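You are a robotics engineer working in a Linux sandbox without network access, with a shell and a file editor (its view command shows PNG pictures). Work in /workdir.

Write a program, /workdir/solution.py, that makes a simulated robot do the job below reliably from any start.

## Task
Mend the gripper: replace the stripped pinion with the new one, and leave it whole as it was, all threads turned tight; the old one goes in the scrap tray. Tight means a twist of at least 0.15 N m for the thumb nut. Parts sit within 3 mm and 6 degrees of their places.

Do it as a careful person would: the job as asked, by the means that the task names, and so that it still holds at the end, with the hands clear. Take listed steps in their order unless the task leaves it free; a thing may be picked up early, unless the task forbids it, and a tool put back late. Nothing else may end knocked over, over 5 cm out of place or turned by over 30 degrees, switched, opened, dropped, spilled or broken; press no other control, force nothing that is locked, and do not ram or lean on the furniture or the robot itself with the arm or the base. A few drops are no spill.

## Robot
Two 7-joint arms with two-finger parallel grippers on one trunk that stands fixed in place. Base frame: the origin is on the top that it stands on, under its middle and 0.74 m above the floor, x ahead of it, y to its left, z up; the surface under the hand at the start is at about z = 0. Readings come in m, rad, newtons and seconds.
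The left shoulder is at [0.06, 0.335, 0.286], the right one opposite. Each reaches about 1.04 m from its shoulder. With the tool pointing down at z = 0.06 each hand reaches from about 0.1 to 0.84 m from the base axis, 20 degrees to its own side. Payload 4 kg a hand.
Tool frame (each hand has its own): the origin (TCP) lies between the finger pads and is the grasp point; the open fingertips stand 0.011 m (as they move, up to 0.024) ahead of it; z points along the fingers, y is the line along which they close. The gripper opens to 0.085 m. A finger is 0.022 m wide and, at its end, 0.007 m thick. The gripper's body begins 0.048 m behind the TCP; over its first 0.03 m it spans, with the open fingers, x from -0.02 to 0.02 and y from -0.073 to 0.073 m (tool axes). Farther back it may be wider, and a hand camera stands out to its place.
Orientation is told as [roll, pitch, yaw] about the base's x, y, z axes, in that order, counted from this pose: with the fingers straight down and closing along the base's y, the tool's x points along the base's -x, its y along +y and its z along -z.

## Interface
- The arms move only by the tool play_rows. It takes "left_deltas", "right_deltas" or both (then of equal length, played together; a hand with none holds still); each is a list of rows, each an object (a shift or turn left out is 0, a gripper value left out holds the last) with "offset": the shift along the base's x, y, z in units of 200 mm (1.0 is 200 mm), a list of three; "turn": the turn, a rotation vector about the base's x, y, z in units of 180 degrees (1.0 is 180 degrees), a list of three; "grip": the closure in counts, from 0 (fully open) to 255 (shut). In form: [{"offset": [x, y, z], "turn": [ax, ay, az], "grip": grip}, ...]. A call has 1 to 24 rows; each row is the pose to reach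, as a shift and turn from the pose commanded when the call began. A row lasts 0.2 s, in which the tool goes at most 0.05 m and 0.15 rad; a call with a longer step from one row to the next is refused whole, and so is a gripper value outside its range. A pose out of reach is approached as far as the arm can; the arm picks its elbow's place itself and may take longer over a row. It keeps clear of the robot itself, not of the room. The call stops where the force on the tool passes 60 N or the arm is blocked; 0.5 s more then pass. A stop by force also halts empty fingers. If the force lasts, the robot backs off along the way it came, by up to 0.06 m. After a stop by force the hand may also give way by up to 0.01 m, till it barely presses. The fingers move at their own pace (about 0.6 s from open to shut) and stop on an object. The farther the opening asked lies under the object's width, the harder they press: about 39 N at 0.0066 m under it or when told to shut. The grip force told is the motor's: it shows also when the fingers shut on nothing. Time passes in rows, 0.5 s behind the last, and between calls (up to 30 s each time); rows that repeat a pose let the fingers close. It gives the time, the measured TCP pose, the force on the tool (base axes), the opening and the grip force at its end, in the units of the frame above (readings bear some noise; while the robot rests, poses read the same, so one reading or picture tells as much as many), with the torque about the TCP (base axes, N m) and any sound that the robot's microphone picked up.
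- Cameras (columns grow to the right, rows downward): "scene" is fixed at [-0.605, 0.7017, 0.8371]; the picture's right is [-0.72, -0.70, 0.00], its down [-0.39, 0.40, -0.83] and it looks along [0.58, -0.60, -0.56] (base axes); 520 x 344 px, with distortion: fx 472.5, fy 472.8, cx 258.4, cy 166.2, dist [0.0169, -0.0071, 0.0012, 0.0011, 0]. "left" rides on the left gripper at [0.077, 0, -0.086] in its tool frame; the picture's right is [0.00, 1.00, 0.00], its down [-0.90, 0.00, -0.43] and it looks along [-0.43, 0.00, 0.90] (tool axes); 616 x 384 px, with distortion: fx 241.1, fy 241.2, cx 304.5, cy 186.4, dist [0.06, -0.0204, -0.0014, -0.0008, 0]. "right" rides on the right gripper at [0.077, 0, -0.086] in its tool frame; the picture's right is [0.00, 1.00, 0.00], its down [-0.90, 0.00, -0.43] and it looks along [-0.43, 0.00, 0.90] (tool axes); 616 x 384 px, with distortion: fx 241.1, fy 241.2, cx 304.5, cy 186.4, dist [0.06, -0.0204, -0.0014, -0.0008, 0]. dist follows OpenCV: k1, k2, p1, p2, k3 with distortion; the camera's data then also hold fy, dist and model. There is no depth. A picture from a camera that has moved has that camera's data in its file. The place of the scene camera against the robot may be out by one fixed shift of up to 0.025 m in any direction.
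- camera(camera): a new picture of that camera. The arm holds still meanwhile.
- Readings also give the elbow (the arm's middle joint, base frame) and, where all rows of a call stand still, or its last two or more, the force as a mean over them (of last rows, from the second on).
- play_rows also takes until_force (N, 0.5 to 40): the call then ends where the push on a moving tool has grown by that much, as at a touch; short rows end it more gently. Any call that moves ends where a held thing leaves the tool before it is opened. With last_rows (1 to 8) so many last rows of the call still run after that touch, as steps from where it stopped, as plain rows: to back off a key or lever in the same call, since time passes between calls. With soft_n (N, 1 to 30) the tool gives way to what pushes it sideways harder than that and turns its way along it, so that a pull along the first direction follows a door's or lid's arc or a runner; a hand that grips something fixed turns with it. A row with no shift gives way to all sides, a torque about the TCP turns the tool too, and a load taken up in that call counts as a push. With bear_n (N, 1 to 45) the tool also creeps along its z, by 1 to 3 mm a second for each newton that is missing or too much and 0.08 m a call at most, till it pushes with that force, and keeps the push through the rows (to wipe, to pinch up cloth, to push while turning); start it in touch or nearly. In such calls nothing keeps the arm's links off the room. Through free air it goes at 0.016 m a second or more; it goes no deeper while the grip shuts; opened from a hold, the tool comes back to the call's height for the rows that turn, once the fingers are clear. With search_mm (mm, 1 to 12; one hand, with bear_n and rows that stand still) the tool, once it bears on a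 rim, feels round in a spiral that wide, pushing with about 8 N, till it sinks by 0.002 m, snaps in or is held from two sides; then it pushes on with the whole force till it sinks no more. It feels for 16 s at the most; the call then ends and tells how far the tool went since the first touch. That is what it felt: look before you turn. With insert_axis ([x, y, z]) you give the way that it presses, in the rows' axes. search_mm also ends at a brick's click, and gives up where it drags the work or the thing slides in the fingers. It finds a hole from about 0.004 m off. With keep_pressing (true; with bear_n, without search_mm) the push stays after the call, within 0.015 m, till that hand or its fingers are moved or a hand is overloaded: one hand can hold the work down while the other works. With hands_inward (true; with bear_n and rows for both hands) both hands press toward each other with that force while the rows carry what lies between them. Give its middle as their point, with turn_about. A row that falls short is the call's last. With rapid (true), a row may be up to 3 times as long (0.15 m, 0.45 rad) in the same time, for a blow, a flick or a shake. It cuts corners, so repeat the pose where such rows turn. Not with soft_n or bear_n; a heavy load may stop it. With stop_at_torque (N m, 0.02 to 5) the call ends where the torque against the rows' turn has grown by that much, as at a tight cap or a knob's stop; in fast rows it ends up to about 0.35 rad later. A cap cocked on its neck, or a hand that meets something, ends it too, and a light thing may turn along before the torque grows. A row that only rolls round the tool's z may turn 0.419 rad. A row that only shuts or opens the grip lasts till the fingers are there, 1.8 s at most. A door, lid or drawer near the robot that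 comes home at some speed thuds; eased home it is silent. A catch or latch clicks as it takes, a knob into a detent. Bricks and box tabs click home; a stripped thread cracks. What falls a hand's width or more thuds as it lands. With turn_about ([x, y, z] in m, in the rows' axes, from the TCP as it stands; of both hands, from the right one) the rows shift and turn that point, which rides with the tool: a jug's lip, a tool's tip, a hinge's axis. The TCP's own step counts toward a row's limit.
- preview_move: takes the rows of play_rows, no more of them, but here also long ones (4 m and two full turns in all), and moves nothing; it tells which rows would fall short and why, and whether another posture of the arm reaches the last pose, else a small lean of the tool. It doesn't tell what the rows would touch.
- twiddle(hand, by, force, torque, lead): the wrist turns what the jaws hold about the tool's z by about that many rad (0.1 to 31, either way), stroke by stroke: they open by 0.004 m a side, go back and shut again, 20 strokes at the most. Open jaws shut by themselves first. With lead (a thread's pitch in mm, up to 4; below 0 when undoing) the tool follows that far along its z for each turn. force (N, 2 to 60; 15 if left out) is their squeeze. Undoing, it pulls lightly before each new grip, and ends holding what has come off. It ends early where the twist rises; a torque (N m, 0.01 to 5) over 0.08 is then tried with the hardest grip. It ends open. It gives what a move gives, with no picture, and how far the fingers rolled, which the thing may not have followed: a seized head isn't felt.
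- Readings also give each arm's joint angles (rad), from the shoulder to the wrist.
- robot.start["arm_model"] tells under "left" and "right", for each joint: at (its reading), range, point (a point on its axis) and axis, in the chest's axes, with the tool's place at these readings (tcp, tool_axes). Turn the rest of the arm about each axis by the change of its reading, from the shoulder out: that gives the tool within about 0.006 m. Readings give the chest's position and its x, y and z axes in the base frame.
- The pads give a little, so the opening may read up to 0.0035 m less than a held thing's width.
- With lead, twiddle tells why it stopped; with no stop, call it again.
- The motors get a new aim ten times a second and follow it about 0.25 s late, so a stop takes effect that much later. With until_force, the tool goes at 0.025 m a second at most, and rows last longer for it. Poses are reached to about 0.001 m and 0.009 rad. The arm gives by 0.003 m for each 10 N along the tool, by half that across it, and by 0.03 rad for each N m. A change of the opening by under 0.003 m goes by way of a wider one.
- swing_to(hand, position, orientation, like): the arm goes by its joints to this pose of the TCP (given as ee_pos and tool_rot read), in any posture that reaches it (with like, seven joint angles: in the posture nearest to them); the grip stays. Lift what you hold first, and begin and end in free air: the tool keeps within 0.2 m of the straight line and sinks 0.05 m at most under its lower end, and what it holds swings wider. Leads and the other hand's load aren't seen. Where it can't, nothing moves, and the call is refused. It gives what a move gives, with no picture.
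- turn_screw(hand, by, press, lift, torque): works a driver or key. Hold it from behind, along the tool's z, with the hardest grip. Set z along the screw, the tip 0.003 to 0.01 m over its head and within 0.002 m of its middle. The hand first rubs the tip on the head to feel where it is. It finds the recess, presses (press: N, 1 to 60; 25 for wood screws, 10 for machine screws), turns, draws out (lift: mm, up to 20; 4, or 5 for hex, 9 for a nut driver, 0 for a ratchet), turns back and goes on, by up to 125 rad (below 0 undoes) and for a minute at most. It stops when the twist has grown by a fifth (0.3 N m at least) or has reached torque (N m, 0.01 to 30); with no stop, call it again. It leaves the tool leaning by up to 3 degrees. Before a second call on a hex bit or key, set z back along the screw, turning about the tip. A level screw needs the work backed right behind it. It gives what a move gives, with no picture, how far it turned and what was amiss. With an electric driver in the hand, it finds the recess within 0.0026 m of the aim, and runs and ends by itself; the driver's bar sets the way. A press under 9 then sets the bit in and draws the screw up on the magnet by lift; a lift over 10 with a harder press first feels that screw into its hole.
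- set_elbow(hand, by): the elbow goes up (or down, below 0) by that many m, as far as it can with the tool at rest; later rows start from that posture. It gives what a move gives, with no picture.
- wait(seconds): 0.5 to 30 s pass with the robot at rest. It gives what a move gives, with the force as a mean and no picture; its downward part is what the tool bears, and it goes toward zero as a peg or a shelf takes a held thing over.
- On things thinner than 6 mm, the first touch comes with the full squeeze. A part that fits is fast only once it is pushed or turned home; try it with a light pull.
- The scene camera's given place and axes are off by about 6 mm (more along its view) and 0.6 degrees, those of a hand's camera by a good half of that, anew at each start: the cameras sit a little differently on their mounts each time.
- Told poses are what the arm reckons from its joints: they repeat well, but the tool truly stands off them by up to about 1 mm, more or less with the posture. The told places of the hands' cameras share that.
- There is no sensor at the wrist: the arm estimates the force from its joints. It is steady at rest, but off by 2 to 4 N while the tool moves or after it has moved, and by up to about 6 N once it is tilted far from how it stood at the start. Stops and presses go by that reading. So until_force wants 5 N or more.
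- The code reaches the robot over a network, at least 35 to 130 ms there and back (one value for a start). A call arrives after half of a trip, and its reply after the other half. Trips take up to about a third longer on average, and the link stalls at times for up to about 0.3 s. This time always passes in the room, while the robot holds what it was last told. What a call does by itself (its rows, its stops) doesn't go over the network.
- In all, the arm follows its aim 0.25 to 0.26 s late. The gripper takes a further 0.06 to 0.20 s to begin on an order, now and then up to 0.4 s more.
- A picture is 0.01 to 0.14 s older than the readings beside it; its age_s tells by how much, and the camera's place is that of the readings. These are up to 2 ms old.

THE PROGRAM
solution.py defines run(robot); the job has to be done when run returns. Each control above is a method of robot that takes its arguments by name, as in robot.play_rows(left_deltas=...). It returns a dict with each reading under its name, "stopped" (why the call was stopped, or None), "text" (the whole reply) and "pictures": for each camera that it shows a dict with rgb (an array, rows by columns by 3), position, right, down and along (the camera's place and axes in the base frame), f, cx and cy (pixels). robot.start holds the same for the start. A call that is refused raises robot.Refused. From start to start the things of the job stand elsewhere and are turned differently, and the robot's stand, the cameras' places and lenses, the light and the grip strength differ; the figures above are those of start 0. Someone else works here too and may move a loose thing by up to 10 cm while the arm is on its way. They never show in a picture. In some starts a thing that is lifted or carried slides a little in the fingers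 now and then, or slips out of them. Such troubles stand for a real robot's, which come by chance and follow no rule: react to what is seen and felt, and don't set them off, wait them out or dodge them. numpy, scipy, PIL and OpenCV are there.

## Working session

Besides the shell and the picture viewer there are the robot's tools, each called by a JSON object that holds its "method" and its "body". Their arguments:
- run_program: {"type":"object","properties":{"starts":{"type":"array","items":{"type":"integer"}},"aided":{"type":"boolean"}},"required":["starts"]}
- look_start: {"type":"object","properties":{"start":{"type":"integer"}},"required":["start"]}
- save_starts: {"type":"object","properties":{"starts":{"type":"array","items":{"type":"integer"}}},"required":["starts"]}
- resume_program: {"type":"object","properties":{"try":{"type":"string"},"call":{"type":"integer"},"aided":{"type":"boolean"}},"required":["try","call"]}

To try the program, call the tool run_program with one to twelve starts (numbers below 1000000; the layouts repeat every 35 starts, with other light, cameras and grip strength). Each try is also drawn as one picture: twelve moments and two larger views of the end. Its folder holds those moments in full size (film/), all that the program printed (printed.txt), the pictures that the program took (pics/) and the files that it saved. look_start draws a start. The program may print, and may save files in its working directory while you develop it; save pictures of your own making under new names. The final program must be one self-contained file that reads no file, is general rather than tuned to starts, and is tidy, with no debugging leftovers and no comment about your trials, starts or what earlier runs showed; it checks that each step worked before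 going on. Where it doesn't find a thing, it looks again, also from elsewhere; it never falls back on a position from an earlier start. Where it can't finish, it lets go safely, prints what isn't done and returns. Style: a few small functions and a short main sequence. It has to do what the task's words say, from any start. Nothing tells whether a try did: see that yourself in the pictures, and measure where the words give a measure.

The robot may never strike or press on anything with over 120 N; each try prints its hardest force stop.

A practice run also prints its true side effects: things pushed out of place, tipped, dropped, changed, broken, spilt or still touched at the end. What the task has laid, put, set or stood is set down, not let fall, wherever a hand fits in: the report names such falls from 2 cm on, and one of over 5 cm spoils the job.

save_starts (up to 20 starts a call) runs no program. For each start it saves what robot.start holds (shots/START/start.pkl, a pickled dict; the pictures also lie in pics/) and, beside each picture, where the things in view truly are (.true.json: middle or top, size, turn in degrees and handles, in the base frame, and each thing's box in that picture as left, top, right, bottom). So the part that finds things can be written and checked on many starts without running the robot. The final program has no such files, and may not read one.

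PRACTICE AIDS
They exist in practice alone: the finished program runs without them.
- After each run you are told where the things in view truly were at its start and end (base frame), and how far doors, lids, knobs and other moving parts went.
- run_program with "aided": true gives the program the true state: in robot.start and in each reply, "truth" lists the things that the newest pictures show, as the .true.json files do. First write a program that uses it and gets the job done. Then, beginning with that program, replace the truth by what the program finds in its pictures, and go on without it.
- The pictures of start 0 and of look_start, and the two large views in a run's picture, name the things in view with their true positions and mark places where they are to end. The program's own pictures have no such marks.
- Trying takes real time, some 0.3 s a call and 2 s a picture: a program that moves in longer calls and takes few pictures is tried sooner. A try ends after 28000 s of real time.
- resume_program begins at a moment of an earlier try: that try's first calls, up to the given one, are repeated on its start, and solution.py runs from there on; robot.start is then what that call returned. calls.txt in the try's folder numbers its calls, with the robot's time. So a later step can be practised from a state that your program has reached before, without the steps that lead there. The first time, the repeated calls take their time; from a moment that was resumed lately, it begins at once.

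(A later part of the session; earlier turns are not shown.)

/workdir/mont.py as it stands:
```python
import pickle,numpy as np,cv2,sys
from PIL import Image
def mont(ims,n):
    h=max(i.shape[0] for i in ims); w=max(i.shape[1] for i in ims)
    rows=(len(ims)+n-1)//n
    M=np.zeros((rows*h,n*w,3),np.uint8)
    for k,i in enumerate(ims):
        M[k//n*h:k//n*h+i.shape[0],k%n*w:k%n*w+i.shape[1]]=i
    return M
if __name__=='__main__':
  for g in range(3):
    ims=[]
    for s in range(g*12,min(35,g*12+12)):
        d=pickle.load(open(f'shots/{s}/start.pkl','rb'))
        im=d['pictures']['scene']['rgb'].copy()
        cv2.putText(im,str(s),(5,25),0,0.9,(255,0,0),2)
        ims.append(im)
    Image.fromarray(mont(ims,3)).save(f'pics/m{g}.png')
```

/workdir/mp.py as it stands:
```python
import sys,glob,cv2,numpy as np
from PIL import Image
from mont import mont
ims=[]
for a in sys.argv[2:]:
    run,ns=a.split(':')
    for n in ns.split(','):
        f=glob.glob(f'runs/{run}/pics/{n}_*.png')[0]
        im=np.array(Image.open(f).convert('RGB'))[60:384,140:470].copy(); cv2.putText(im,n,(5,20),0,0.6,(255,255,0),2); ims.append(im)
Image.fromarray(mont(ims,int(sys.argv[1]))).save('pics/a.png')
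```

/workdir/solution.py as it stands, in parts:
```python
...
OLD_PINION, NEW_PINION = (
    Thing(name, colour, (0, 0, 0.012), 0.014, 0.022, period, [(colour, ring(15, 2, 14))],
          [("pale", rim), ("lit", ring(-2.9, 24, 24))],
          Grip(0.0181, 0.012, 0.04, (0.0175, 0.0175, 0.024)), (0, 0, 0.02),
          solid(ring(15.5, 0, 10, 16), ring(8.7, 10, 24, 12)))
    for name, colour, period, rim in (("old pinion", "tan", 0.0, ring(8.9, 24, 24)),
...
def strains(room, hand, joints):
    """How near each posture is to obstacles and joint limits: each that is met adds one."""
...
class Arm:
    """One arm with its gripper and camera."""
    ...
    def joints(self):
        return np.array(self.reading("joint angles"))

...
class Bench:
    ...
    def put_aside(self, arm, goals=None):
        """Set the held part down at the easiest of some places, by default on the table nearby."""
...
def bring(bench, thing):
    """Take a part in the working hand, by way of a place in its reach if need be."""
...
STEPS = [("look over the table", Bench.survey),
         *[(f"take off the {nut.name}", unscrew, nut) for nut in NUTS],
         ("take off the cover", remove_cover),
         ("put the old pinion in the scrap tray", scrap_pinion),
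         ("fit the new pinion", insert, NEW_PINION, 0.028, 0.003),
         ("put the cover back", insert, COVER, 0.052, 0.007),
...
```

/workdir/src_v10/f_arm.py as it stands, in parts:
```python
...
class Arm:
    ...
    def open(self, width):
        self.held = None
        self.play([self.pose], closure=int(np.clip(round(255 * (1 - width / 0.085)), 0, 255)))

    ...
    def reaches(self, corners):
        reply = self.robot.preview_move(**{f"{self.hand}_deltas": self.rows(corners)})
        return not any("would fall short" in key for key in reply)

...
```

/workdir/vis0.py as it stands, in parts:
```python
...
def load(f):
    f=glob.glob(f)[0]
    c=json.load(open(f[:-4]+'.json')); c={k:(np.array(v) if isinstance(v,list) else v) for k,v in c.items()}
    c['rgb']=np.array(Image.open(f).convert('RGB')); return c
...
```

{"method": "run_program", "body": {"starts": [1062,1063,1064,1065,1066,1067,1068,1069,1070,1071,1072,1073]}}

```text
start 1062: the program ran to its end; ended at 1284 s after 703 calls; force stops 0; side effects: none; picture: runs/060_start1062/film.png
truly, at the start (base frame, m): gripper body middle [0.189, -0.079, 0.025], turned 147.0 degrees; short rack finger middle [0.205, -0.017, 0.025], turned 147.0 degrees; long rack finger middle [0.227, -0.054, 0.025], turned 147.0 degrees; window cover middle [0.192, -0.073, 0.036], turned 147.0 degrees; thumb nut middle [0.215, -0.088, 0.047], turned 147.0 degrees; scrap tray top [0.177, -0.388, 0.004], turned 87.0 degrees; scrap tray middle [0.177, -0.388, 0.015], turned 87.0 degrees
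truly, at the end (base frame, m): gripper body middle [0.188, -0.083, 0.025], turned 144.0 degrees; short rack finger middle [0.208, -0.023, 0.025], turned 143.0 degrees; long rack finger middle [0.228, -0.061, 0.025], turned 144.0 degrees; new pinion middle [0.192, -0.078, 0.032], turned -156.0 degrees; window cover middle [0.191, -0.079, 0.035], turned 145.0 degrees; thumb nut middle [0.213, -0.094, 0.047], turned 16.0 degrees; thumb nut middle [0.169, -0.062, 0.047], turned 41.0 degrees; stripped pinion middle [0.177, -0.387, 0.016], turned -166.0 degrees; scrap tray top [0.177, -0.388, 0.004], turned 87.0 degrees
Setback: the old pinion slipped out of the fingers
Setback: swing_to was refused: it found no way there; nothing moved
Setback: swing_to was refused: it found no way there; nothing moved
The gripper is mended.

start 1063: the program ran to its end; ended at 1246 s after 691 calls; force stops 0; side effects: none; picture: runs/060_start1063/film.png
truly, at the start (base frame, m): gripper body middle [0.097, -0.161, 0.025], turned -161.0 degrees; short rack finger middle [0.059, -0.11, 0.025], turned -161.0 degrees; long rack finger middle [0.102, -0.116, 0.025], turned -161.0 degrees; new pinion middle [-0.057, -0.246, 0.012], turned -53.0 degrees; window cover middle [0.095, -0.155, 0.036], turned -161.0 degrees; thumb nut middle [0.121, -0.146, 0.047], turned -161.0 degrees; thumb nut middle [0.07, -0.164, 0.047], turned -161.0 degrees; stripped pinion middle [0.095, -0.155, 0.032], turned -161.0 degrees; scrap tray top [0.091, 0.149, 0.004], turned -69.0 degrees; leaflet middle [0.379, -0.075, 0.133], turned -83.0 degrees; hex key set middle [0.454, -0.69, 0.014], turned 115.0 degrees
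truly, at the end (base frame, m): gripper body middle [0.095, -0.163, 0.025], turned -162.0 degrees; short rack finger middle [0.057, -0.112, 0.025], turned -161.0 degrees; long rack finger middle [0.099, -0.118, 0.025], turned -162.0 degrees; new pinion middle [0.093, -0.157, 0.032], turned -132.0 degrees; window cover middle [0.092, -0.157, 0.035], turned -162.0 degrees; thumb nut middle [0.118, -0.148, 0.047], turned 174.0 degrees; thumb nut middle [0.067, -0.165, 0.047], turned -115.0 degrees; stripped pinion middle [0.09, 0.15, 0.016], turned -30.0 degrees; scrap tray top [0.091, 0.149, 0.004], turned -69.0 degrees; leaflet middle [0.379, -0.075, 0.133], turned -83.0 degrees
The gripper is mended.

start 1064: the program ran to its end; ended at 1130 s after 627 calls; force stops 0; side effects: none; picture: runs/060_start1064/film.png
truly, at the start (base frame, m): gripper body middle [0.195, -0.023, 0.025], turned -115.0 degrees; short rack finger middle [0.132, -0.014, 0.025], turned -115.0 degrees; long rack finger middle [0.166, 0.013, 0.025], turned -115.0 degrees; new pinion middle [0.022, -0.214, 0.012], turned 42.0 degrees; window cover middle [0.189, -0.02, 0.036], turned -115.0 degrees; thumb nut middle [0.201, 0.005, 0.047], turned -115.0 degrees; thumb nut middle [0.178, -0.044, 0.047], turned -115.0 degrees; scrap tray top [0.214, 0.259, 0.004], turned -91.0 degrees; leaflet middle [0.444, -0.023, 0.133], turned -84.0 degrees; scrap tray middle [0.214, 0.259, 0.015], turned -91.0 degrees; calculator middle [0.483, 0.55, 0.01], turned -98.0 degrees
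truly, at the end (base frame, m): gripper body middle [0.196, -0.024, 0.025], turned -115.0 degrees; short rack finger middle [0.132, -0.016, 0.025], turned -115.0 degrees; long rack finger middle [0.165, 0.009, 0.025], turned -115.0 degrees; new pinion middle [0.189, -0.022, 0.032], turned 123.0 degrees; window cover middle [0.19, -0.022, 0.035], turned -115.0 degrees; thumb nut middle [0.201, 0.003, 0.047], turned -147.0 degrees; thumb nut middle [0.178, -0.046, 0.047], turned -141.0 degrees; stripped pinion middle [0.213, 0.26, 0.016], turned 180.0 degrees; scrap tray top [0.214, 0.259, 0.004], turned -91.0 degrees; leaflet middle [0.444, -0.023, 0.133], turned -84.0 degrees; scrap tray middle [0.214, 0.259, 0.015], turned -91.0 degrees
The gripper is mended.

start 1065: the program ran to its end; ended at 1154 s after 640 calls; force stops 0; side effects: none; picture: runs/060_start1065/film.png
truly, at the start (base frame, m): gripper body middle [0.172, -0.093, 0.025], turned -123.0 degrees; short rack finger middle [0.11, -0.077, 0.025], turned -123.0 degrees; long rack finger middle [0.147, -0.054, 0.025], turned -123.0 degrees; new pinion middle [0.068, -0.223, 0.012], turned 31.0 degrees; window cover middle [0.166, -0.09, 0.036], turned -123.0 degrees; thumb nut middle [0.181, -0.067, 0.047], turned -123.0 degrees; thumb nut middle [0.151, -0.112, 0.047], turned -123.0 degrees; stripped pinion middle [0.166, -0.09, 0.032], turned -123.0 degrees; scrap tray top [0.136, 0.105, 0.004], turned 168.0 degrees; leaflet middle [0.401, 0.088, 0.133], turned -88.0 degrees; hex key set middle [0.504, -0.54, 0.014], turned 115.0 degrees
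truly, at the end (base frame, m): gripper body middle [0.173, -0.095, 0.025], turned -124.0 degrees; short rack finger middle [0.112, -0.077, 0.025], turned -124.0 degrees; long rack finger middle [0.15, -0.055, 0.025], turned -124.0 degrees; new pinion middle [0.167, -0.091, 0.032], turned 56.0 degrees; window cover middle [0.167, -0.091, 0.035], turned -124.0 degrees; thumb nut middle [0.182, -0.069, 0.047], turned -148.0 degrees; thumb nut middle [0.152, -0.113, 0.047], turned -166.0 degrees; stripped pinion middle [0.137, 0.105, 0.016], turned -15.0 degrees; scrap tray top [0.136, 0.105, 0.004], turned 168.0 degrees; leaflet middle [0.401, 0.088, 0.133], turned -88.0 degrees; scrap tray middle [0.136, 0.105, 0.015], turned 168.0 degrees
The gripper is mended.

start 1066: the program ran to its end; ended at 1171 s after 643 calls; force stops 0; side effects: none; picture: runs/060_start1066/film.png
truly, at the start (base frame, m): gripper body middle [0.179, -0.07, 0.025], turned -140.0 degrees; short rack finger middle [0.125, -0.036, 0.025], turned -140.0 degrees; long rack finger middle [0.167, -0.025, 0.025], turned -140.0 degrees; new pinion middle [0.073, -0.202, 0.012], turned 112.0 degrees; window cover middle [0.175, -0.065, 0.036], turned -140.0 degrees; thumb nut middle [0.196, -0.047, 0.047], turned -140.0 degrees; thumb nut middle [0.154, -0.082, 0.047], turned -140.0 degrees; stripped pinion middle [0.175, -0.065, 0.032], turned -140.0 degrees; leaflet middle [0.449, -0.052, 0.133], turned -101.0 degrees; scrap tray middle [0.245, 0.288, 0.015], turned -72.0 degrees; hex key set middle [0.504, -0.54, 0.014], turned 115.0 degrees
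truly, at the end (base frame, m): gripper body middle [0.18, -0.074, 0.025], turned -139.0 degrees; short rack finger middle [0.125, -0.041, 0.025], turned -138.0 degrees; long rack finger middle [0.166, -0.03, 0.025], turned -139.0 degrees; new pinion middle [0.175, -0.069, 0.032], turned 131.0 degrees; window cover middle [0.175, -0.068, 0.035], turned -139.0 degrees; thumb nut middle [0.196, -0.051, 0.047], turned -145.0 degrees; thumb nut middle [0.155, -0.087, 0.047], turned -158.0 degrees; stripped pinion middle [0.244, 0.29, 0.016], turned 90.0 degrees; leaflet middle [0.449, -0.052, 0.133], turned -101.0 degrees
Setback: the fingers missed the new pinion
The gripper is mended.

start 1067: the program ran to its end; ended at 1127 s after 627 calls; force stops 0; side effects: none; picture: runs/060_start1067/film.png
truly, at the start (base frame, m): gripper body middle [0.226, 0.167, 0.025], turned 86.0 degrees; short rack finger middle [0.288, 0.182, 0.025], turned 86.0 degrees; long rack finger middle [0.266, 0.145, 0.025], turned 86.0 degrees; new pinion middle [0.046, 0.246, 0.012], turned 136.0 degrees; window cover middle [0.233, 0.166, 0.036], turned 86.0 degrees; thumb nut middle [0.231, 0.139, 0.047], turned 86.0 degrees; thumb nut middle [0.234, 0.193, 0.047], turned 86.0 degrees; stripped pinion middle [0.233, 0.166, 0.032], turned 86.0 degrees; scrap tray top [0.136, -0.158, 0.004], turned 110.0 degrees
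truly, at the end (base frame, m): gripper body middle [0.226, 0.168, 0.025], turned 83.0 degrees; short rack finger middle [0.288, 0.179, 0.025], turned 83.0 degrees; long rack finger middle [0.265, 0.144, 0.025], turned 83.0 degrees; new pinion middle [0.233, 0.167, 0.032], turned -159.0 degrees; window cover middle [0.233, 0.167, 0.035], turned 83.0 degrees; thumb nut middle [0.229, 0.14, 0.047], turned -3.0 degrees; thumb nut middle [0.236, 0.194, 0.047], turned 28.0 degrees; stripped pinion middle [0.136, -0.159, 0.016], turned 89.0 degrees; scrap tray top [0.136, -0.158, 0.004], turned 110.0 degrees
The gripper is mended.

start 1068: the program ran to its end; ended at 1045 s after 606 calls; force stops 0; side effects: none; picture: runs/060_start1068/film.png
truly, at the start (base frame, m): gripper body middle [0.178, -0.168, 0.025], turned -65.0 degrees; short rack finger middle [0.131, -0.211, 0.025], turned -65.0 degrees; long rack finger middle [0.132, -0.168, 0.025], turned -65.0 degrees; new pinion middle [0.208, -0.394, 0.012], turned -127.0 degrees; window cover middle [0.172, -0.171, 0.036], turned -65.0 degrees; thumb nut middle [0.161, -0.146, 0.047], turned -65.0 degrees; thumb nut middle [0.183, -0.196, 0.047], turned -65.0 degrees; stripped pinion middle [0.172, -0.171, 0.032], turned -65.0 degrees; scrap tray top [0.151, 0.077, 0.004], turned -82.0 degrees; leaflet middle [0.47, -0.184, 0.133], turned -84.0 degrees; hex key set middle [0.504, -0.74, 0.014], turned 115.0 degrees
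truly, at the end (base frame, m): gripper body middle [0.18, -0.171, 0.025], turned -71.0 degrees; short rack finger middle [0.129, -0.208, 0.025], turned -71.0 degrees; long rack finger middle [0.135, -0.167, 0.025], turned -71.0 degrees; new pinion middle [0.174, -0.173, 0.032], turned -72.0 degrees; window cover middle [0.174, -0.173, 0.035], turned -71.0 degrees; thumb nut middle [0.165, -0.147, 0.047], turned -171.0 degrees; thumb nut middle [0.183, -0.199, 0.047], turned 140.0 degrees; stripped pinion middle [0.15, 0.077, 0.016], turned -28.0 degrees; scrap tray top [0.151, 0.077, 0.004], turned -82.0 degrees; leaflet middle [0.47, -0.184, 0.133], turned -84.0 degrees; scrap tray middle [0.151, 0.077, 0.015], turned -82.0 degrees
The gripper is mended.

start 1069: the program ran to its end; ended at 1158 s after 616 calls; force stops 0; side effects: none; picture: runs/060_start1069/film.png
truly, at the start (base frame, m): gripper body middle [0.211, -0.135, 0.025], turned -47.0 degrees; short rack finger middle [0.18, -0.19, 0.025], turned -47.0 degrees; long rack finger middle [0.167, -0.148, 0.025], turned -47.0 degrees; new pinion middle [0.029, -0.131, 0.012], turned -6.0 degrees; window cover middle [0.206, -0.139, 0.036], turned -47.0 degrees; thumb nut middle [0.188, -0.119, 0.047], turned -47.0 degrees; thumb nut middle [0.225, -0.159, 0.047], turned -47.0 degrees; stripped pinion middle [0.206, -0.139, 0.032], turned -47.0 degrees; leaflet middle [0.463, -0.058, 0.133], turned -87.0 degrees; hex key set middle [0.504, -0.64, 0.014], turned 115.0 degrees
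truly, at the end (base frame, m): gripper body middle [0.212, -0.135, 0.025], turned -50.0 degrees; short rack finger middle [0.178, -0.188, 0.025], turned -50.0 degrees; long rack finger middle [0.168, -0.147, 0.025], turned -50.0 degrees; new pinion middle [0.207, -0.139, 0.032], turned 69.0 degrees; window cover middle [0.207, -0.14, 0.035], turned -50.0 degrees; thumb nut middle [0.189, -0.118, 0.047], turned -146.0 degrees; thumb nut middle [0.224, -0.16, 0.047], turned -147.0 degrees; leaflet middle [0.463, -0.058, 0.133], turned -87.0 degrees
The gripper is mended.

start 1070: the program ran to its end; ended at 1348 s after 732 calls; force stops 0; side effects: none; picture: runs/060_start1070/film.png
truly, at the start (base frame, m): gripper body middle [0.133, -0.156, 0.025], turned -54.0 degrees; short rack finger middle [0.095, -0.207, 0.025], turned -54.0 degrees; long rack finger middle [0.088, -0.164, 0.025], turned -54.0 degrees; new pinion middle [-0.022, -0.137, 0.012], turned 78.0 degrees; window cover middle [0.128, -0.16, 0.036], turned -54.0 degrees; thumb nut middle [0.112, -0.138, 0.047], turned -54.0 degrees; thumb nut middle [0.144, -0.181, 0.047], turned -54.0 degrees; scrap tray top [0.018, 0.148, 0.004], turned -103.0 degrees; hex key set middle [0.454, -0.69, 0.014], turned 115.0 degrees; leaflet middle [0.341, -0.185, 0.133], turned -88.0 degrees
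truly, at the end (base frame, m): gripper body middle [0.131, -0.157, 0.025], turned -55.0 degrees; short rack finger middle [0.093, -0.208, 0.025], turned -55.0 degrees; long rack finger middle [0.087, -0.166, 0.025], turned -54.0 degrees; new pinion middle [0.126, -0.161, 0.032], turned -173.0 degrees; window cover middle [0.126, -0.161, 0.035], turned -54.0 degrees; thumb nut middle [0.11, -0.138, 0.047], turned 179.0 degrees; thumb nut middle [0.142, -0.182, 0.047], turned -142.0 degrees; stripped pinion middle [0.017, 0.149, 0.016], turned -58.0 degrees; scrap tray top [0.018, 0.148, 0.004], turned -103.0 degrees; leaflet middle [0.341, -0.185, 0.133], turned -88.0 degrees
Setback: the cover slipped out of the fingers
The gripper is mended.

start 1071: the program ran to its end; ended at 1163 s after 654 calls; force stops 0; side effects: none; picture: runs/060_start1071/film.png
truly, at the start (base frame, m): gripper body middle [0.158, 0.167, 0.025], turned 95.0 degrees; short rack finger middle [0.217, 0.191, 0.025], turned 95.0 degrees; long rack finger middle [0.201, 0.15, 0.025], turned 95.0 degrees; new pinion middle [0.012, 0.1, 0.012], turned 61.0 degrees; window cover middle [0.164, 0.167, 0.036], turned 95.0 degrees; thumb nut middle [0.166, 0.14, 0.047], turned 95.0 degrees; thumb nut middle [0.162, 0.194, 0.047], turned 95.0 degrees; stripped pinion middle [0.164, 0.167, 0.032], turned 95.0 degrees; scrap tray top [0.164, -0.095, 0.004], turned 85.0 degrees; scrap tray middle [0.164, -0.095, 0.015], turned 85.0 degrees
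truly, at the end (base frame, m): gripper body middle [0.156, 0.167, 0.025], turned 99.0 degrees; short rack finger middle [0.213, 0.195, 0.025], turned 99.0 degrees; long rack finger middle [0.2, 0.154, 0.025], turned 99.0 degrees; new pinion middle [0.162, 0.168, 0.032], turned 37.0 degrees; window cover middle [0.163, 0.169, 0.035], turned 98.0 degrees; thumb nut middle [0.167, 0.141, 0.047], turned 13.0 degrees; thumb nut middle [0.158, 0.195, 0.047], turned -73.0 degrees; stripped pinion middle [0.164, -0.093, 0.016], turned 31.0 degrees; scrap tray top [0.164, -0.095, 0.004], turned 85.0 degrees; scrap tray middle [0.164, -0.095, 0.015], turned 85.0 degrees
The gripper is mended.

start 1072: the program ran to its end; ended at 1175 s after 641 calls; force stops 0; side effects: none; picture: runs/060_start1072/film.png
truly, at the start (base frame, m): gripper body middle [0.132, -0.148, 0.025], turned -99.0 degrees; short rack finger middle [0.069, -0.157, 0.025], turned -99.0 degrees; long rack finger middle [0.094, -0.122, 0.025], turned -99.0 degrees; new pinion middle [0.279, -0.244, 0.012], turned 178.0 degrees; window cover middle [0.126, -0.147, 0.036], turned -99.0 degrees; thumb nut middle [0.13, -0.12, 0.047], turned -99.0 degrees; thumb nut middle [0.121, -0.173, 0.047], turned -99.0 degrees; stripped pinion middle [0.126, -0.147, 0.032], turned -99.0 degrees; scrap tray top [0.22, 0.179, 0.004], turned -82.0 degrees; leaflet middle [0.437, -0.094, 0.133], turned -82.0 degrees; hex key set middle [0.504, -0.64, 0.014], turned 115.0 degrees
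truly, at the end (base frame, m): gripper body middle [0.132, -0.147, 0.025], turned -99.0 degrees; short rack finger middle [0.069, -0.156, 0.025], turned -100.0 degrees; long rack finger middle [0.094, -0.121, 0.025], turned -99.0 degrees; new pinion middle [0.126, -0.146, 0.032], turned -159.0 degrees; window cover middle [0.125, -0.147, 0.035], turned -99.0 degrees; thumb nut middle [0.13, -0.119, 0.047], turned 129.0 degrees; thumb nut middle [0.121, -0.173, 0.047], turned 108.0 degrees; stripped pinion middle [0.219, 0.18, 0.016], turned 30.0 degrees; scrap tray top [0.22, 0.179, 0.004], turned -82.0 degrees; leaflet middle [0.437, -0.094, 0.133], turned -82.0 degrees
The gripper is mended.

start 1073: the program ran to its end; ended at 1128 s after 639 calls; force stops 0; side effects: none; picture: runs/060_start1073/film.png
truly, at the start (base frame, m): gripper body middle [0.242, -0.175, 0.025], turned 89.0 degrees; short rack finger middle [0.303, -0.157, 0.025], turned 89.0 degrees; long rack finger middle [0.283, -0.196, 0.025], turned 89.0 degrees; new pinion middle [0.171, -0.317, 0.012], turned 51.0 degrees; window cover middle [0.249, -0.175, 0.036], turned 89.0 degrees; thumb nut middle [0.248, -0.202, 0.047], turned 89.0 degrees; thumb nut middle [0.249, -0.148, 0.047], turned 89.0 degrees; stripped pinion middle [0.249, -0.175, 0.032], turned 89.0 degrees; scrap tray top [0.323, -0.42, 0.004], turned 112.0 degrees; scrap tray middle [0.323, -0.42, 0.015], turned 112.0 degrees
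truly, at the end (base frame, m): gripper body middle [0.241, -0.176, 0.025], turned 88.0 degrees; short rack finger middle [0.303, -0.159, 0.025], turned 88.0 degrees; long rack finger middle [0.282, -0.196, 0.025], turned 88.0 degrees; new pinion middle [0.248, -0.176, 0.032], turned 27.0 degrees; window cover middle [0.248, -0.176, 0.035], turned 88.0 degrees; thumb nut middle [0.247, -0.203, 0.047], turned 13.0 degrees; thumb nut middle [0.249, -0.149, 0.047], turned 28.0 degrees; stripped pinion middle [0.322, -0.42, 0.016], turned 0.0 degrees; scrap tray top [0.323, -0.42, 0.004], turned 112.0 degrees
The gripper is mended.
```

```bash
cd /workdir && ls runs/060_start1069/pics | grep png | sed -n 27,36p | tr '\n' ' '; echo; ls runs/060_start1062/pics | grep png | sed -n '26,60p' | tr '\n' ' '; echo; grep -v play_rows runs/060_start1062/calls.txt | awk '$1>275 && $1<400' | sed 's/preview_move/pv/; s/ s / /' | tr '\n' ';'; python3 - <<'EOF'
import glob,json,numpy as np
for f in sorted(glob.glob('/workdir/runs/060_start1062/pics/*.json')):
    n=int(f.split('/')[-1][:3])
    if 300<n<440 and 'true' not in f:
        j=json.load(open(f)); print(f.split('/')[-1][:5],np.round(j['position'],2),np.round(j['along'],1),end='; ')
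EOF
```

```text
321_left.png 344_right.png 346_right.png 354_right.png 361_right.png 371_left.png 376_left.png 378_left.png 385_left.png 395_left.png 
318_left.png 322_left.png 333_left.png 336_left.png 340_left.png 356_left.png 359_left.png 363_left.png 367_left.png 369_left.png 376_left.png 383_left.png 386_left.png 417_left.png 447_left.png 451_left.png 453_left.png 470_left.png 472_left.png 479_left.png 487_left.png 491_left.png 494_left.png 501_left.png 509_left.png 513_left.png 515_left.png 522_left.png 601_left.png 605_left.png 635_left.png 639_left.png 641_left.png 648_left.png 726_left.png 
276 525.5 pv;278 526.4 camera;283 537.8 pv;287 541.0 pv;289 545.2 camera;292 548.5 camera;295 552.0 camera;297 554.5 pv;303 564.0 pv;309 572.0 pv;311 575.9 camera;314 579.2 camera;317 582.5 camera;319 584.5 pv;321 586.8 camera;323 588.0 camera;328 593.5 pv;330 597.1 camera;331 597.4 pv;337 603.8 camera;338 603.9 pv;340 606.6 camera;342 616.0 swing_to;343 619.2 swing_to;344 623.0 swing_to;346 627.4 swing_to;347 630.4 swing_to;348 633.4 swing_to;349 636.4 swing_to;351 638.8 swing_to;353 641.2 swing_to;355 643.7 swing_to;356 647.1 swing_to;357 650.1 swing_to;358 653.0 swing_to;359 656.1 swing_to;360 659.7 swing_to;361 662.8 swing_to;362 665.9 swing_to;363 665.9 pv;365 668.1 camera;367 677.5 swing_to;368 680.6 swing_to;369 684.2 swing_to;371 686.9 swing_to;372 690.0 swing_to;373 693.2 swing_to;374 696.5 swing_to;377 707.2 swing_to;378 712.0 swing_to;380 717.8 swing_to;381 721.4 swing_to;382 724.6 swing_to;383 728.0 swing_to;384 731.5 swing_to;385 734.6 swing_to;386 737.7 swing_to;387 737.8 pv;389 739.8 camera;391 745.0 pv;393 750.9 camera;395 752.3 camera;304_l [ 0.26 -0.12  0.18] [-0.4  0.2 -0.9]; 318_l [ 0.23 -0.1   0.2 ] [-0.4  0.2 -0.9]; 322_l [ 0.26 -0.12  0.18] [-0.4  0.2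 -0.9]; 333_l [ 0.12 -0.1   0.21] [ 0.4  0.1 -0.9]; 336_l [ 0.21 -0.15  0.21] [-0.1  0.4 -0.9]; 340_l [ 0.27 -0.06  0.21] [-0.4 -0.1 -0.9]; 356_l [0.12 0.02 0.21] [ 0.4  0.2 -0.9]; 359_l [ 0.23 -0.01  0.21] [-0.2  0.4 -0.9]; 363_l [0.26 0.09 0.21] [-0.4 -0.2 -0.9]; 367_l [ 0.29 -0.    0.18] [-0.5  0.3 -0.8]; 369_l [0.28 0.   0.15] [-0.5  0.3 -0.8]; 376_l [ 0.26 -0.34  0.16] [-0.6 -0.3 -0.8]; 383_l [ 0.28 -0.33  0.16] [-0.6 -0.3 -0.8]; 386_l [ 0.23 -0.1   0.2 ] [-0.4  0.2 -0.9]; 417_l [ 0.23 -0.1   0.2 ] [-0.4  0.2 -0.9]; 
```

View /workdir/runs/060_start1062/film.png

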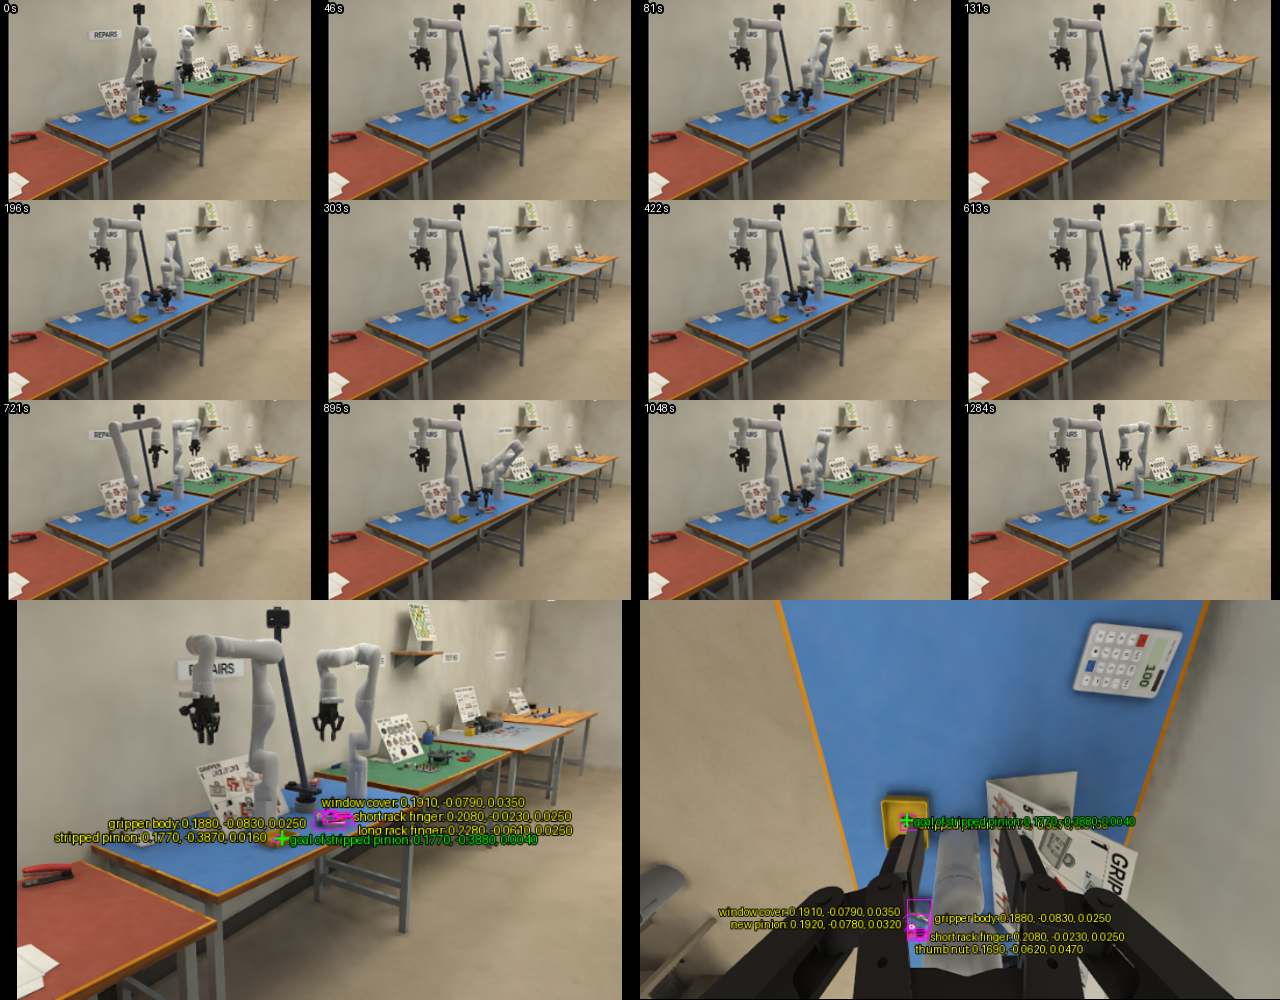

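```bash
cd /workdir && python3 mp.py 3 060_start1069:354,361 060_start1062:447; cat > x13.py <<'EOF'

_st = Arm.swing_to
def swing_to(self, goal, like):
    log('   swing_to', self.hand, goal.p.round(3), 'like', np.round(like, 2), 'from', self.joints.round(2), 'strain', strains(self.room, self.hand, np.array([like])).round(2))
    return _st(self, goal, like)
Arm.swing_to = swing_to
def get(bench):
    arm, seat = bring(bench, NEW_PINION); bench.put_aside(arm)
STEPS[1:] = [("get", get)]
EOF
cat src/[a-z]_*.py x13.py > solution.py
```

```text
(no output)
```

View /workdir/pics/a.png

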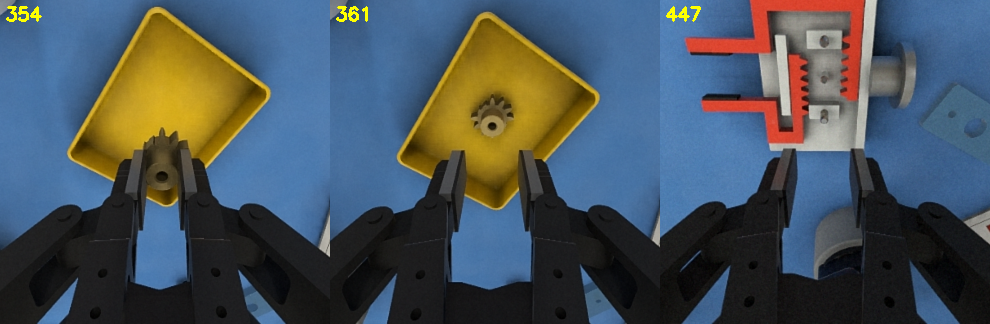

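{"method": "run_program", "body": {"starts": [1062], "aided": true}}

```text
start 1062: the program ran to its end; ended at 230 s after 112 calls; force stops 0; side effects: none; picture: runs/061_start1062/film.png
truly, at the start (base frame, m): gripper body middle [0.189, -0.079, 0.025], turned 147.0 degrees; short rack finger middle [0.205, -0.017, 0.025], turned 147.0 degrees; long rack finger middle [0.227, -0.054, 0.025], turned 147.0 degrees; window cover middle [0.192, -0.073, 0.036], turned 147.0 degrees; thumb nut middle [0.215, -0.088, 0.047], turned 147.0 degrees; scrap tray top [0.177, -0.388, 0.004], turned 87.0 degrees; scrap tray middle [0.177, -0.388, 0.015], turned 87.0 degrees
truly, at the end (base frame, m): gripper body middle [0.189, -0.079, 0.025], turned 147.0 degrees; short rack finger middle [0.205, -0.017, 0.025], turned 147.0 degrees; long rack finger middle [0.227, -0.054, 0.025], turned 147.0 degrees; new pinion middle [0.203, -0.196, 0.012], turned 177.0 degrees; window cover middle [0.192, -0.073, 0.036], turned 147.0 degrees; thumb nut middle [0.215, -0.088, 0.047], turned 147.0 degrees; thumb nut middle [0.169, -0.059, 0.047], turned 147.0 degrees; scrap tray top [0.177, -0.388, 0.004], turned 87.0 degrees; scrap tray middle [0.177, -0.388, 0.015], turned 87.0 degrees; leaflet middle [-0.117, -0.284, 0.133], turned 95.0 degrees
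Setback: swing_to was refused: it found no way there; nothing moved
Setback: swing_to was refused: it found no way there; nothing moved
The gripper is mended.
t 230.0 cpu 25
```

```bash
cd /workdir && cp final_v10.py solution.py; sed -n '/==== get/,$p' runs/061_start1062/log.txt | sed -E "s/(short|long|window|scrap|stripped|thumb)[^]]*\] y-?[0-9]+//g; s/ +/ /g; s/w0.*q /q /; s/0\././g" | cut -c1-200 | head -110; grep -o "new pini[^]]*\]" runs/061_start1062/log.txt | head -2
```

```text
==== get t=22.9 cpu=8 fitter=left
 swing_to right [ .266 -.294 .421] like [ .28 -.21 .14 1.68 -.05 1.72 -.69] from [ 1.22 -.28 .2 1.73 -.07 1.76 -1.03] strain [.07]
 #15 t33.4 swing r p[.2659, -.2948, .4213] r[-.026, -.085, 2.606] q [-. 1.7 -.7] e.70 
 swing_to right [ .247 -.494 .421] like [-.66 -.15 .07 1.63 -.02 1.68 -.34] from [ .26 -.22 .14 1.68 -.04 1.72 -.66] strain [.05]
 #16 t36.4 swing r p[.2461, -.4938, .4211] r[-.026, -.035, 2.074] q [-. 1.7 -.3] e.70 
 swing_to right [ .052 -.615 .42 ] like [-1.6 -.08 . 1.57 . 1.65 . ] from [-.62 -.14 .12 1.62 -.02 1.68 -.33] strain [.04]
 #17 t39.6 swing r p[.0521, -.6151, .4199] r[.0, .002, 1.539] q [ . 1.6 -. ] e.71 
 swing_to left [ .162 -.056 .37 ] like [ 1.31 .22 . 1.41 . 1.52 -.75] from [ 1.22 -.28 .21 1.73 -.07 1.76 -1.03] strain [.03]
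 #18 t41.9 swing l p[.1621, -.056, .37] r[.002, .0, 2.576] q [-. 1.5 -.7] e.70 
 #20 t43.9 play_ l p[.1622, -.056, .1148] r[.002, -.001, 2.578] q [ . .7 -.7] e.66 
 #21 pic left gripper [.189, -.079, .025] y147 new pini[-.094, .016, .012] y-53 
 spot gripper [ .1904 -.0735 . ] -> [ .1928 -.0738 . ] 147.5
 #22 t49.6 play_ l p[.1627, -.0551, .3707] r[.005, .002, 2.578] q [ . 1.5 -.7] e.70 
 swing_to left [.4 .215 .391] like [ .32 .11 -.02 1.48 . 1.55 -.5 ] from [ 1.28 .2 -.04 1.43 . 1.51 -.75] strain [.02]
 #23 t52.9 swing l p[.3998, .2156, .3907] r[.0, -.002, -2.99] q [ . 1.6 -.5] e.70 
 swing_to left [.319 .524 .407] like [-.64 .01 -.01 1.53 . 1.6 -.25] from [ .32 .11 -. 1.48 . 1.56 -.47] strain [.03]
 #24 t56.0 swing l p[.319, .524, .4066] r[-.004, -.002, -2.264] q [-. 1.6 -.2] e.71 
 swing_to left [.052 .615 .42 ] like [-1.6 -.08 . 1.57 . 1.65 . ] from [-.35 .02 .3 1.52 -. 1.6 -.23] strain [.04]
 #25 t6.0 swing l p[.0514, .6147, .4201] r[.002, -.002, -1.546] q [. 1.6 . ] e.71 
 #26 t61.1 play_ r p[.0521, -.6151, .4199] r[.0, .002, 1.541] q [ . 1.6 -. ] e.71 
 swing_to right [ .254 -.493 .424] like [-.63 -.15 .05 1.62 . 1.67 -. ] from [-1.53 -.07 .06 1.57 . 1.64 -. ] strain [.05]
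 #27 t64.4 swing r p[.2542, -.4935, .4236] r[-.002, .003, 2.459] q [. 1.7 . ] e.70 
 swing_to right [ .27 -.285 .425] like [ .27 -.23 .03 1.68 . 1.69 -. ] from [-.62 -.14 .07 1.62 .01 1.67 .01] strain [.06]
 #28 t67.3 swing r p[.2704, -.2849, .4252] r[.0, .0, -2.9] q [. 1.7 . ] e.69 
 swing_to right [ .134 -.168 .424] like [ 1.18 -.31 .02 1.73 . 1.72 -. ] from [ .25 -.23 .03 1.68 .01 1.7 .02] strain [.07]
 #29 t7.3 swing r p[.1335, -.1677, .4244] r[-.007, .0, -1.983] q [-. 1.7 . ] e.69 
 swing_to right [-.013 -.204 .42 ] like [ 2.08 -.39 . 1.79 . 1.74 -. ] from [ 1.13 -.32 . 1.74 -.01 1.73 .03] strain [.09]
 #30 t73.3 swing r p[-.0131, -.2039, .4204] r[.005, .0, -1.063] q [-. 1.8 . ] e.67 
 swing_to right [-.172 .079 .37 ] like [ 1.9 .4 -.3 1.16 .12 1.59 2.54] from [ 2. -.4 -.05 1.79 -.01 1.75 .04] strain [.23]
 REFUSED swing_to it found no way there; nothing moved
 #31 t74.4 play_ r p[-.0136, -.2041, .4799] r[.004, .002, -1.064] q [-. 1.9 . ] e.68 
 swing_to right [-.014 -.205 .42 ] like [ 2.09 -.39 . 1.79 . 1.74 . ] from [ 2. -.36 -.04 1.57 -.01 1.93 .03] strain [.09]
 #32 t75.8 swing r p[-.015, -.2051, .4197] r[.003, -.002, -1.056] q [-. 1.8 . ] e.67 
 swing_to right [-.172 .079 .37 ] like [ 1.9 .4 -.3 1.16 .12 1.59 2.54] from [ 2.01 -.4 -.04 1.79 -.01 1.75 .03] strain [.23]
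 REFUSED swing_to it found no way there; nothing moved
 #33 t76.9 play_ r p[-.0145, -.2055, .4799] r[.004, .002, -1.054] q [-. 1.9 . ] e.68 
 swing_to right [-.016 -.205 .42 ] like [ 2.1 -.39 . 1.79 . 1.74 . ] from [ 1.99 -.36 -.05 1.57 -.02 1.93 .04] strain [.09]
 #34 t78.3 swing r p[-.0154, -.2053, .4204] r[.003, -.003, -1.047] q [-. 1.8 . ] e.67 
 swing_to right [-.172 .079 .37 ] like [ 1.9 .4 -.3 1.16 .12 1.59 2.54] from [ 2.01 -.4 -.05 1.79 -.02 1.75 .04] strain [.23]
 REFUSED swing_to it found no way there; nothing moved
 #35 t79.3 play_ r p[-.0152, -.2057, .4799] r[.003, .0, -1.047] q [-. 1.9 . ] e.68 
 swing_to right [-.016 -.206 .42 ] like [ 2.1 -.39 . 1.79 . 1.74 -. ] from [ 2.02 -.36 -.04 1.57 -.01 1.93 .03] strain [.09]
 #36 t8.7 swing r p[-.016, -.2054, .4202] r[.003, .004, -1.037] q [-. 1.7 . ] e.67 
 swing_to right [-.172 .079 .37 ] like [ 1.9 .4 -.3 1.16 .12 1.59 2.54] from [ 2.02 -.4 -.04 1.79 -.02 1.75 .04] strain [.23]
 REFUSED swing_to it found no way there; nothing moved
==== SETBACK swing_to was refused: it found no way there; nothing moved t=8.7 cpu=12 fitter=left
 swing_to right [ .129 -.17 .424] like [ 1.12 -.32 -.03 1.74 -.01 1.72 .03] from [ 2.02 -.4 -.04 1.79 -.02 1.75 .04] strain [.07]
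 #37 t84.0 swing r p[.1285, -.1702, .4241] r[.0, -.002, -1.961] q [-. 1.7 . ] e.68 
 swing_to right [ .266 -.283 .426] like [ .21 -.24 -.02 1.68 -.01 1.7 .02] from [ 1.1 -.33 -.04 1.74 -.01 1.73 .05] strain [.06]
 #38 t87.0 swing r p[.2657, -.283, .4252] r[.0, .0, -2.89] q [-. 1.7 . ] e.69 
 swing_to right [ .252 -.489 .424] like [-.69 -.16 -.01 1.63 -. 1.67 .01] from [ .21 -.24 -. 1.68 -. 1.7 .04] strain [.05]
 #39 t9.0 swing r p[.2518, -.4897, .4241] r[-.003, -.004, 2.471] q [. 1.7 . ] e.70 
 swing_to right [ .052 -.615 .42 ] like [-1.6 -.08 . 1.57 . 1.65 . ] from [-.64 -.15 .06 1.62 . 1.68 .02] strain [.04]
 #40 t93.1 swing r p[.0511, -.6149, .4201] r[-.003, .002, 1.543] q [. 1.6 . ] e.71 
 swing_to left [.323 .526 .407] like [-.56 .03 .06 1.51 . 1.6 -.25] from [-1.5 -.07 .1 1.56 . 1.65 . ] strain [.03]
 #41 t96.7 swing l p[.3228, .5262, .4074] r[-.003, .0, -2.269] q [ . 1.6 -.2] e.71 
 swing_to left [.404 .213 .391] like [ .37 .12 .03 1.46 . 1.56 -.49] from [-.55 .03 .1 1.51 . 1.61 -.23] strain [.02]
 #42 t99.7 swing l p[.4045, .2127, .3906] r[-.003, .0, -2.988] q [ . 1.6 -.5] e.70 
 swing_to left [ .165 -.056 .37 ] like [ 1.31 .22 . 1.41 . 1.52 -.74] from [ .32 .12 -.01 1.46 . 1.56 -.48] strain [.03]
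 #43 t102.8 swing l p[.1642, -.0559, .3701] r[.0, -.002, 2.578] q [ . 1.5 -.8] e.70 
 #45 t104.9 play_ l p[.1651, -.0554, .1144] r[.0, -.003, 2.578] q [ . .7 -.8] e.66 
 #46 pic left gripper [.189, -.079, .025] y147 new pini[-.094, .016, .012] y-53 
 spot gripper [ .1928 -.0738 . ] -> [ .1928 -.0737 . ] 147.5
 #47 t111.0 play_ l p[.1645, -.0557, .3706] r[.002, -.002, 2.579] q [ . 1.5 -.8] e.70 
 swing_to left [.401 .216 .391] like [ .31 .11 -.04 1.47 .01 1.56 -.5 ] from [ 1.26 .21 -.06 1.42 .01 1.52 -.75] strain [.02]
 #48 t114.3 swing l p[.401, .2168, .3903] r[-.001, -.003, -2.986] q [-. 1.6 -.5] e.70 
 swing_to left [.319 .524 .407] like [-.65 .02 -.02 1.52 . 1.6 -.25] from [ .37 .11 .06 1.48 -.01 1.56 -.46] strain [.03]
 #49 t117.4 swing l p[.3188, .5246, .4072] r[-.003, -.003, -2.262] q [-. 1.6 -.2] e.71 
 swing_to left [.052 .615 .42 ] like [-1.6 -.08 . 1.57 . 1.65 . ] from [-.43 .02 .22 1.52 -. 1.61 -.22] strain [.04]
 #50 t121.2 swing l p[.0515, .6151, .4205] r[.0, .002, -1.543] q [ . 1.6 -. ] e.71 
 #51 t121.9 play_ r p[.0518, -.6149, .4202] r[-.002, .002, 1.544] q [ . 1.6 -. ] e.71 
 swing_to right [ .055 -.485 .42 ] like [-1.61 -.39 . 1.79 . 1.74 -. ] from [-1.48 -.07 .11 1.57 . 1.65 -. ] strain [.09]
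 #52 t123.6 swing r p[.0551, -.4843, .4202] r[-.002, .004, 1.536] q [ . 1.7 -. ] e.68 
 swing_to right [ .244 -.493 .435] like [-.62 -.14 .22 1.58 -.12 1.74 -.67] from [-1.54 -.38 .04 1.78 .01 1.74 -.03] strain [.08]
 #53 t126.8 swing r p[.2442, -.4928, .4351] r[-.089, -.124, 1.654] q [-.1 1.7 -.7] e.70 
 swing_to right [ .396 -.283 .429] like [ .36 .11 .45 1.38 -.24 1.74 -1.34] from [-.62 -.14 .24 1.58 -.11 1.74 -.66] strain [.07]
 #54 t129.9 swing r p[.3964, -.2825, .4286] r[.028, -.199, 1.754] q [-.2 1.7 -1.3] e.70 
 swing_to right [.283 .038 .404] like [ 1.35 .37 .67 1.18 -.36 1.73 -2. ] from [ .34 .1 .43 1.39 -.23 1.74 -1.32] strain [.08]
 #55 t133.2 swing r p[.283, .0385, .404] r[.11, -.094, 1.885] q [-.3 1.7 -2. ] e.68 
 swing_to right [-.125 .151 .37 ] like [ 2.33 .62 .89 .97 -.47 1.73 -2.67] from [ 1.33 .33 .62 1.21 -.32 1.72 -2.02] strain [.18]
 REFUSED swing_to it found no way there; nothing moved
 #56 t134.3 play_ r p[.2831, .0379, .4643] r[.108, -.096, 1.885] q [-.4 1.9 -2. ] e.68 
 swing_to right [-.125 .151 .37 ] like [ 2.33 .62 .89 .97 -.47 1.73 -2.67] from [ 1.28 .35 .62 .98 -.35 1.92 -2.05] strain [.18]
 REFUSED swing_to it found no way there; nothing moved
 #57 t136.6 play_ r p[.2838, .0378, .5066] r[.108, -.091, 1.885] q [-.1 2. -2.3] e.68 {'right hand out of reach, approached as far as the arm can': 'row 2 (row 2: joint 6 at its end (1 is at the shoul
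 swing_to right [ .138 -.207 .42 ] like [ 1.02 -.39 . 1.79 . 1.74 -. ] from [ .86 .39 -.13 .74 -.1 2.05 -2.28] strain [.09]
 #58 t144.0 swing r p[.138, -.2069, .4199] r[.0, -.002, -2.121] q [. 1.8 . ] e.67 
 swing_to right [.095 .004 .429] like [ 1.68 .11 .45 1.38 -.24 1.74 -1.34] from [ 1. -.4 . 1.79 . 1.75 .03] strain [.39]
 #59 t148.7 swing r p[.0953, .0036, .4285] r[.031, -.199, 3.067] q [-.2 1.7 -1.3] e.71 
 swing_to right [-.125 .151 .37 ] like [ 2.33 .62 .89 .97 -.47 1.73 -2.67] from [ 1.6 .09 .35 1.4 -.22 1.74 -1.35] strain [.18]
 REFUSED swing_to it found no way there; nothing moved
 #60 t149.8 play_ r p[.0951, .0033, .4883] r[.03, -.197, 3.067] q [-.2 1.9 -1.4] e.70 
 swing_to right [ .076 -.186 .42 ] like [ 1.46 -.39 . 1.79 . 1.74 -. ] from [ 1.57 .11 .34 1.18 -.24 1.93 -1.38] strain [.09]
 #61 t154.6 swing r p[.0762, -.186, .4199] r[.004, -.002, -1.679] q [. 1.8 . ] e.67 
 swing_to right [-.125 .151 .37 ] like [ 2.33 .62 .89 .97 -.47 1.73 -2.67] from [ 1.44 -.4 -.01 1.79 . 1.75 .01] strain [.18]
 REFUSED swing_to it found no way there; nothing moved
==== SETBACK swing_to was refused: it found no way there; nothing moved t=154.6 cpu=16 fitter=left
 swing_to right [ .231 -.255 .425] like [ .43 -.29 -.01 1.72 . 1.72 .01] from [ 1.44 -.4 -.01 1.79 . 1.75 .01] strain [.07]
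 #62 t158.2 swing r p[.2314, -.2551, .425] r[.0, -.002, -2.698] q [. 1.7 . ] e.69 
 swing_to right [ .256 -.464 .425] like [-.59 -.19 -. 1.65 . 1.68 . ] from [ .41 -.3 . 1.72 . 1.72 .04] strain [.05]
 #63 t161.4 swing r p[.2559, -.4636, .4246] r[-.002, -.004, 2.562] q [. 1.7 . ] e.70 
 swing_to right [ .052 -.615 .42 ] like [-1.6 -.08 . 1.57 . 1.65 . ] from [-.56 -.18 .04 1.64 . 1.68 .02] strain [.04]
 #64 t164.8 swing r p[.0517, -.6146, .4199] r[.002, .004, 1.541] q [ . 1.6 -. ] e.71 
 swing_to left [.323 .527 .408] like [-.57 .02 .05 1.51 . 1.6 -.25] from [-1.52 -.07 .08 1.56 . 1.65 -. ] strain [.03]
 #65 t168.3 swing l p[.3232, .5267, .4077] r[-.005, .002, -2.266] q [ . 1.6 -.2] e.71 
 swing_to left [.405 .213 .391] like [ .37 .12 .03 1.46 . 1.56 -.49] from [-.64 .03 . 1.5 . 1.61 -.23] strain [.02]
 #66 t171.4 swing l p[.4045, .2131, .3911] r[-.005, .005, -2.988] q [ . 1.6 -.5] e.70 
 swing_to left [ .165 -.056 .37 ] like [ 1.31 .22 . 1.41 . 1.52 -.74] from [ .3 .12 -.03 1.46 .01 1.56 -.48] strain [.03]
 #67 t174.6 swing l p[.165, -.056, .3697] r[.0, -.002, 2.578] q [ . 1.5 -.7] e.70 
 #69 t176.6 play_ l p[.1646, -.0563, .1144] r[.0, -.004, 2.576] q [ . .7 -.8] e.66 
new pini[-0.094, 0.016, 0.012]
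new pini[-0.094, 0.016, 0.012]
```

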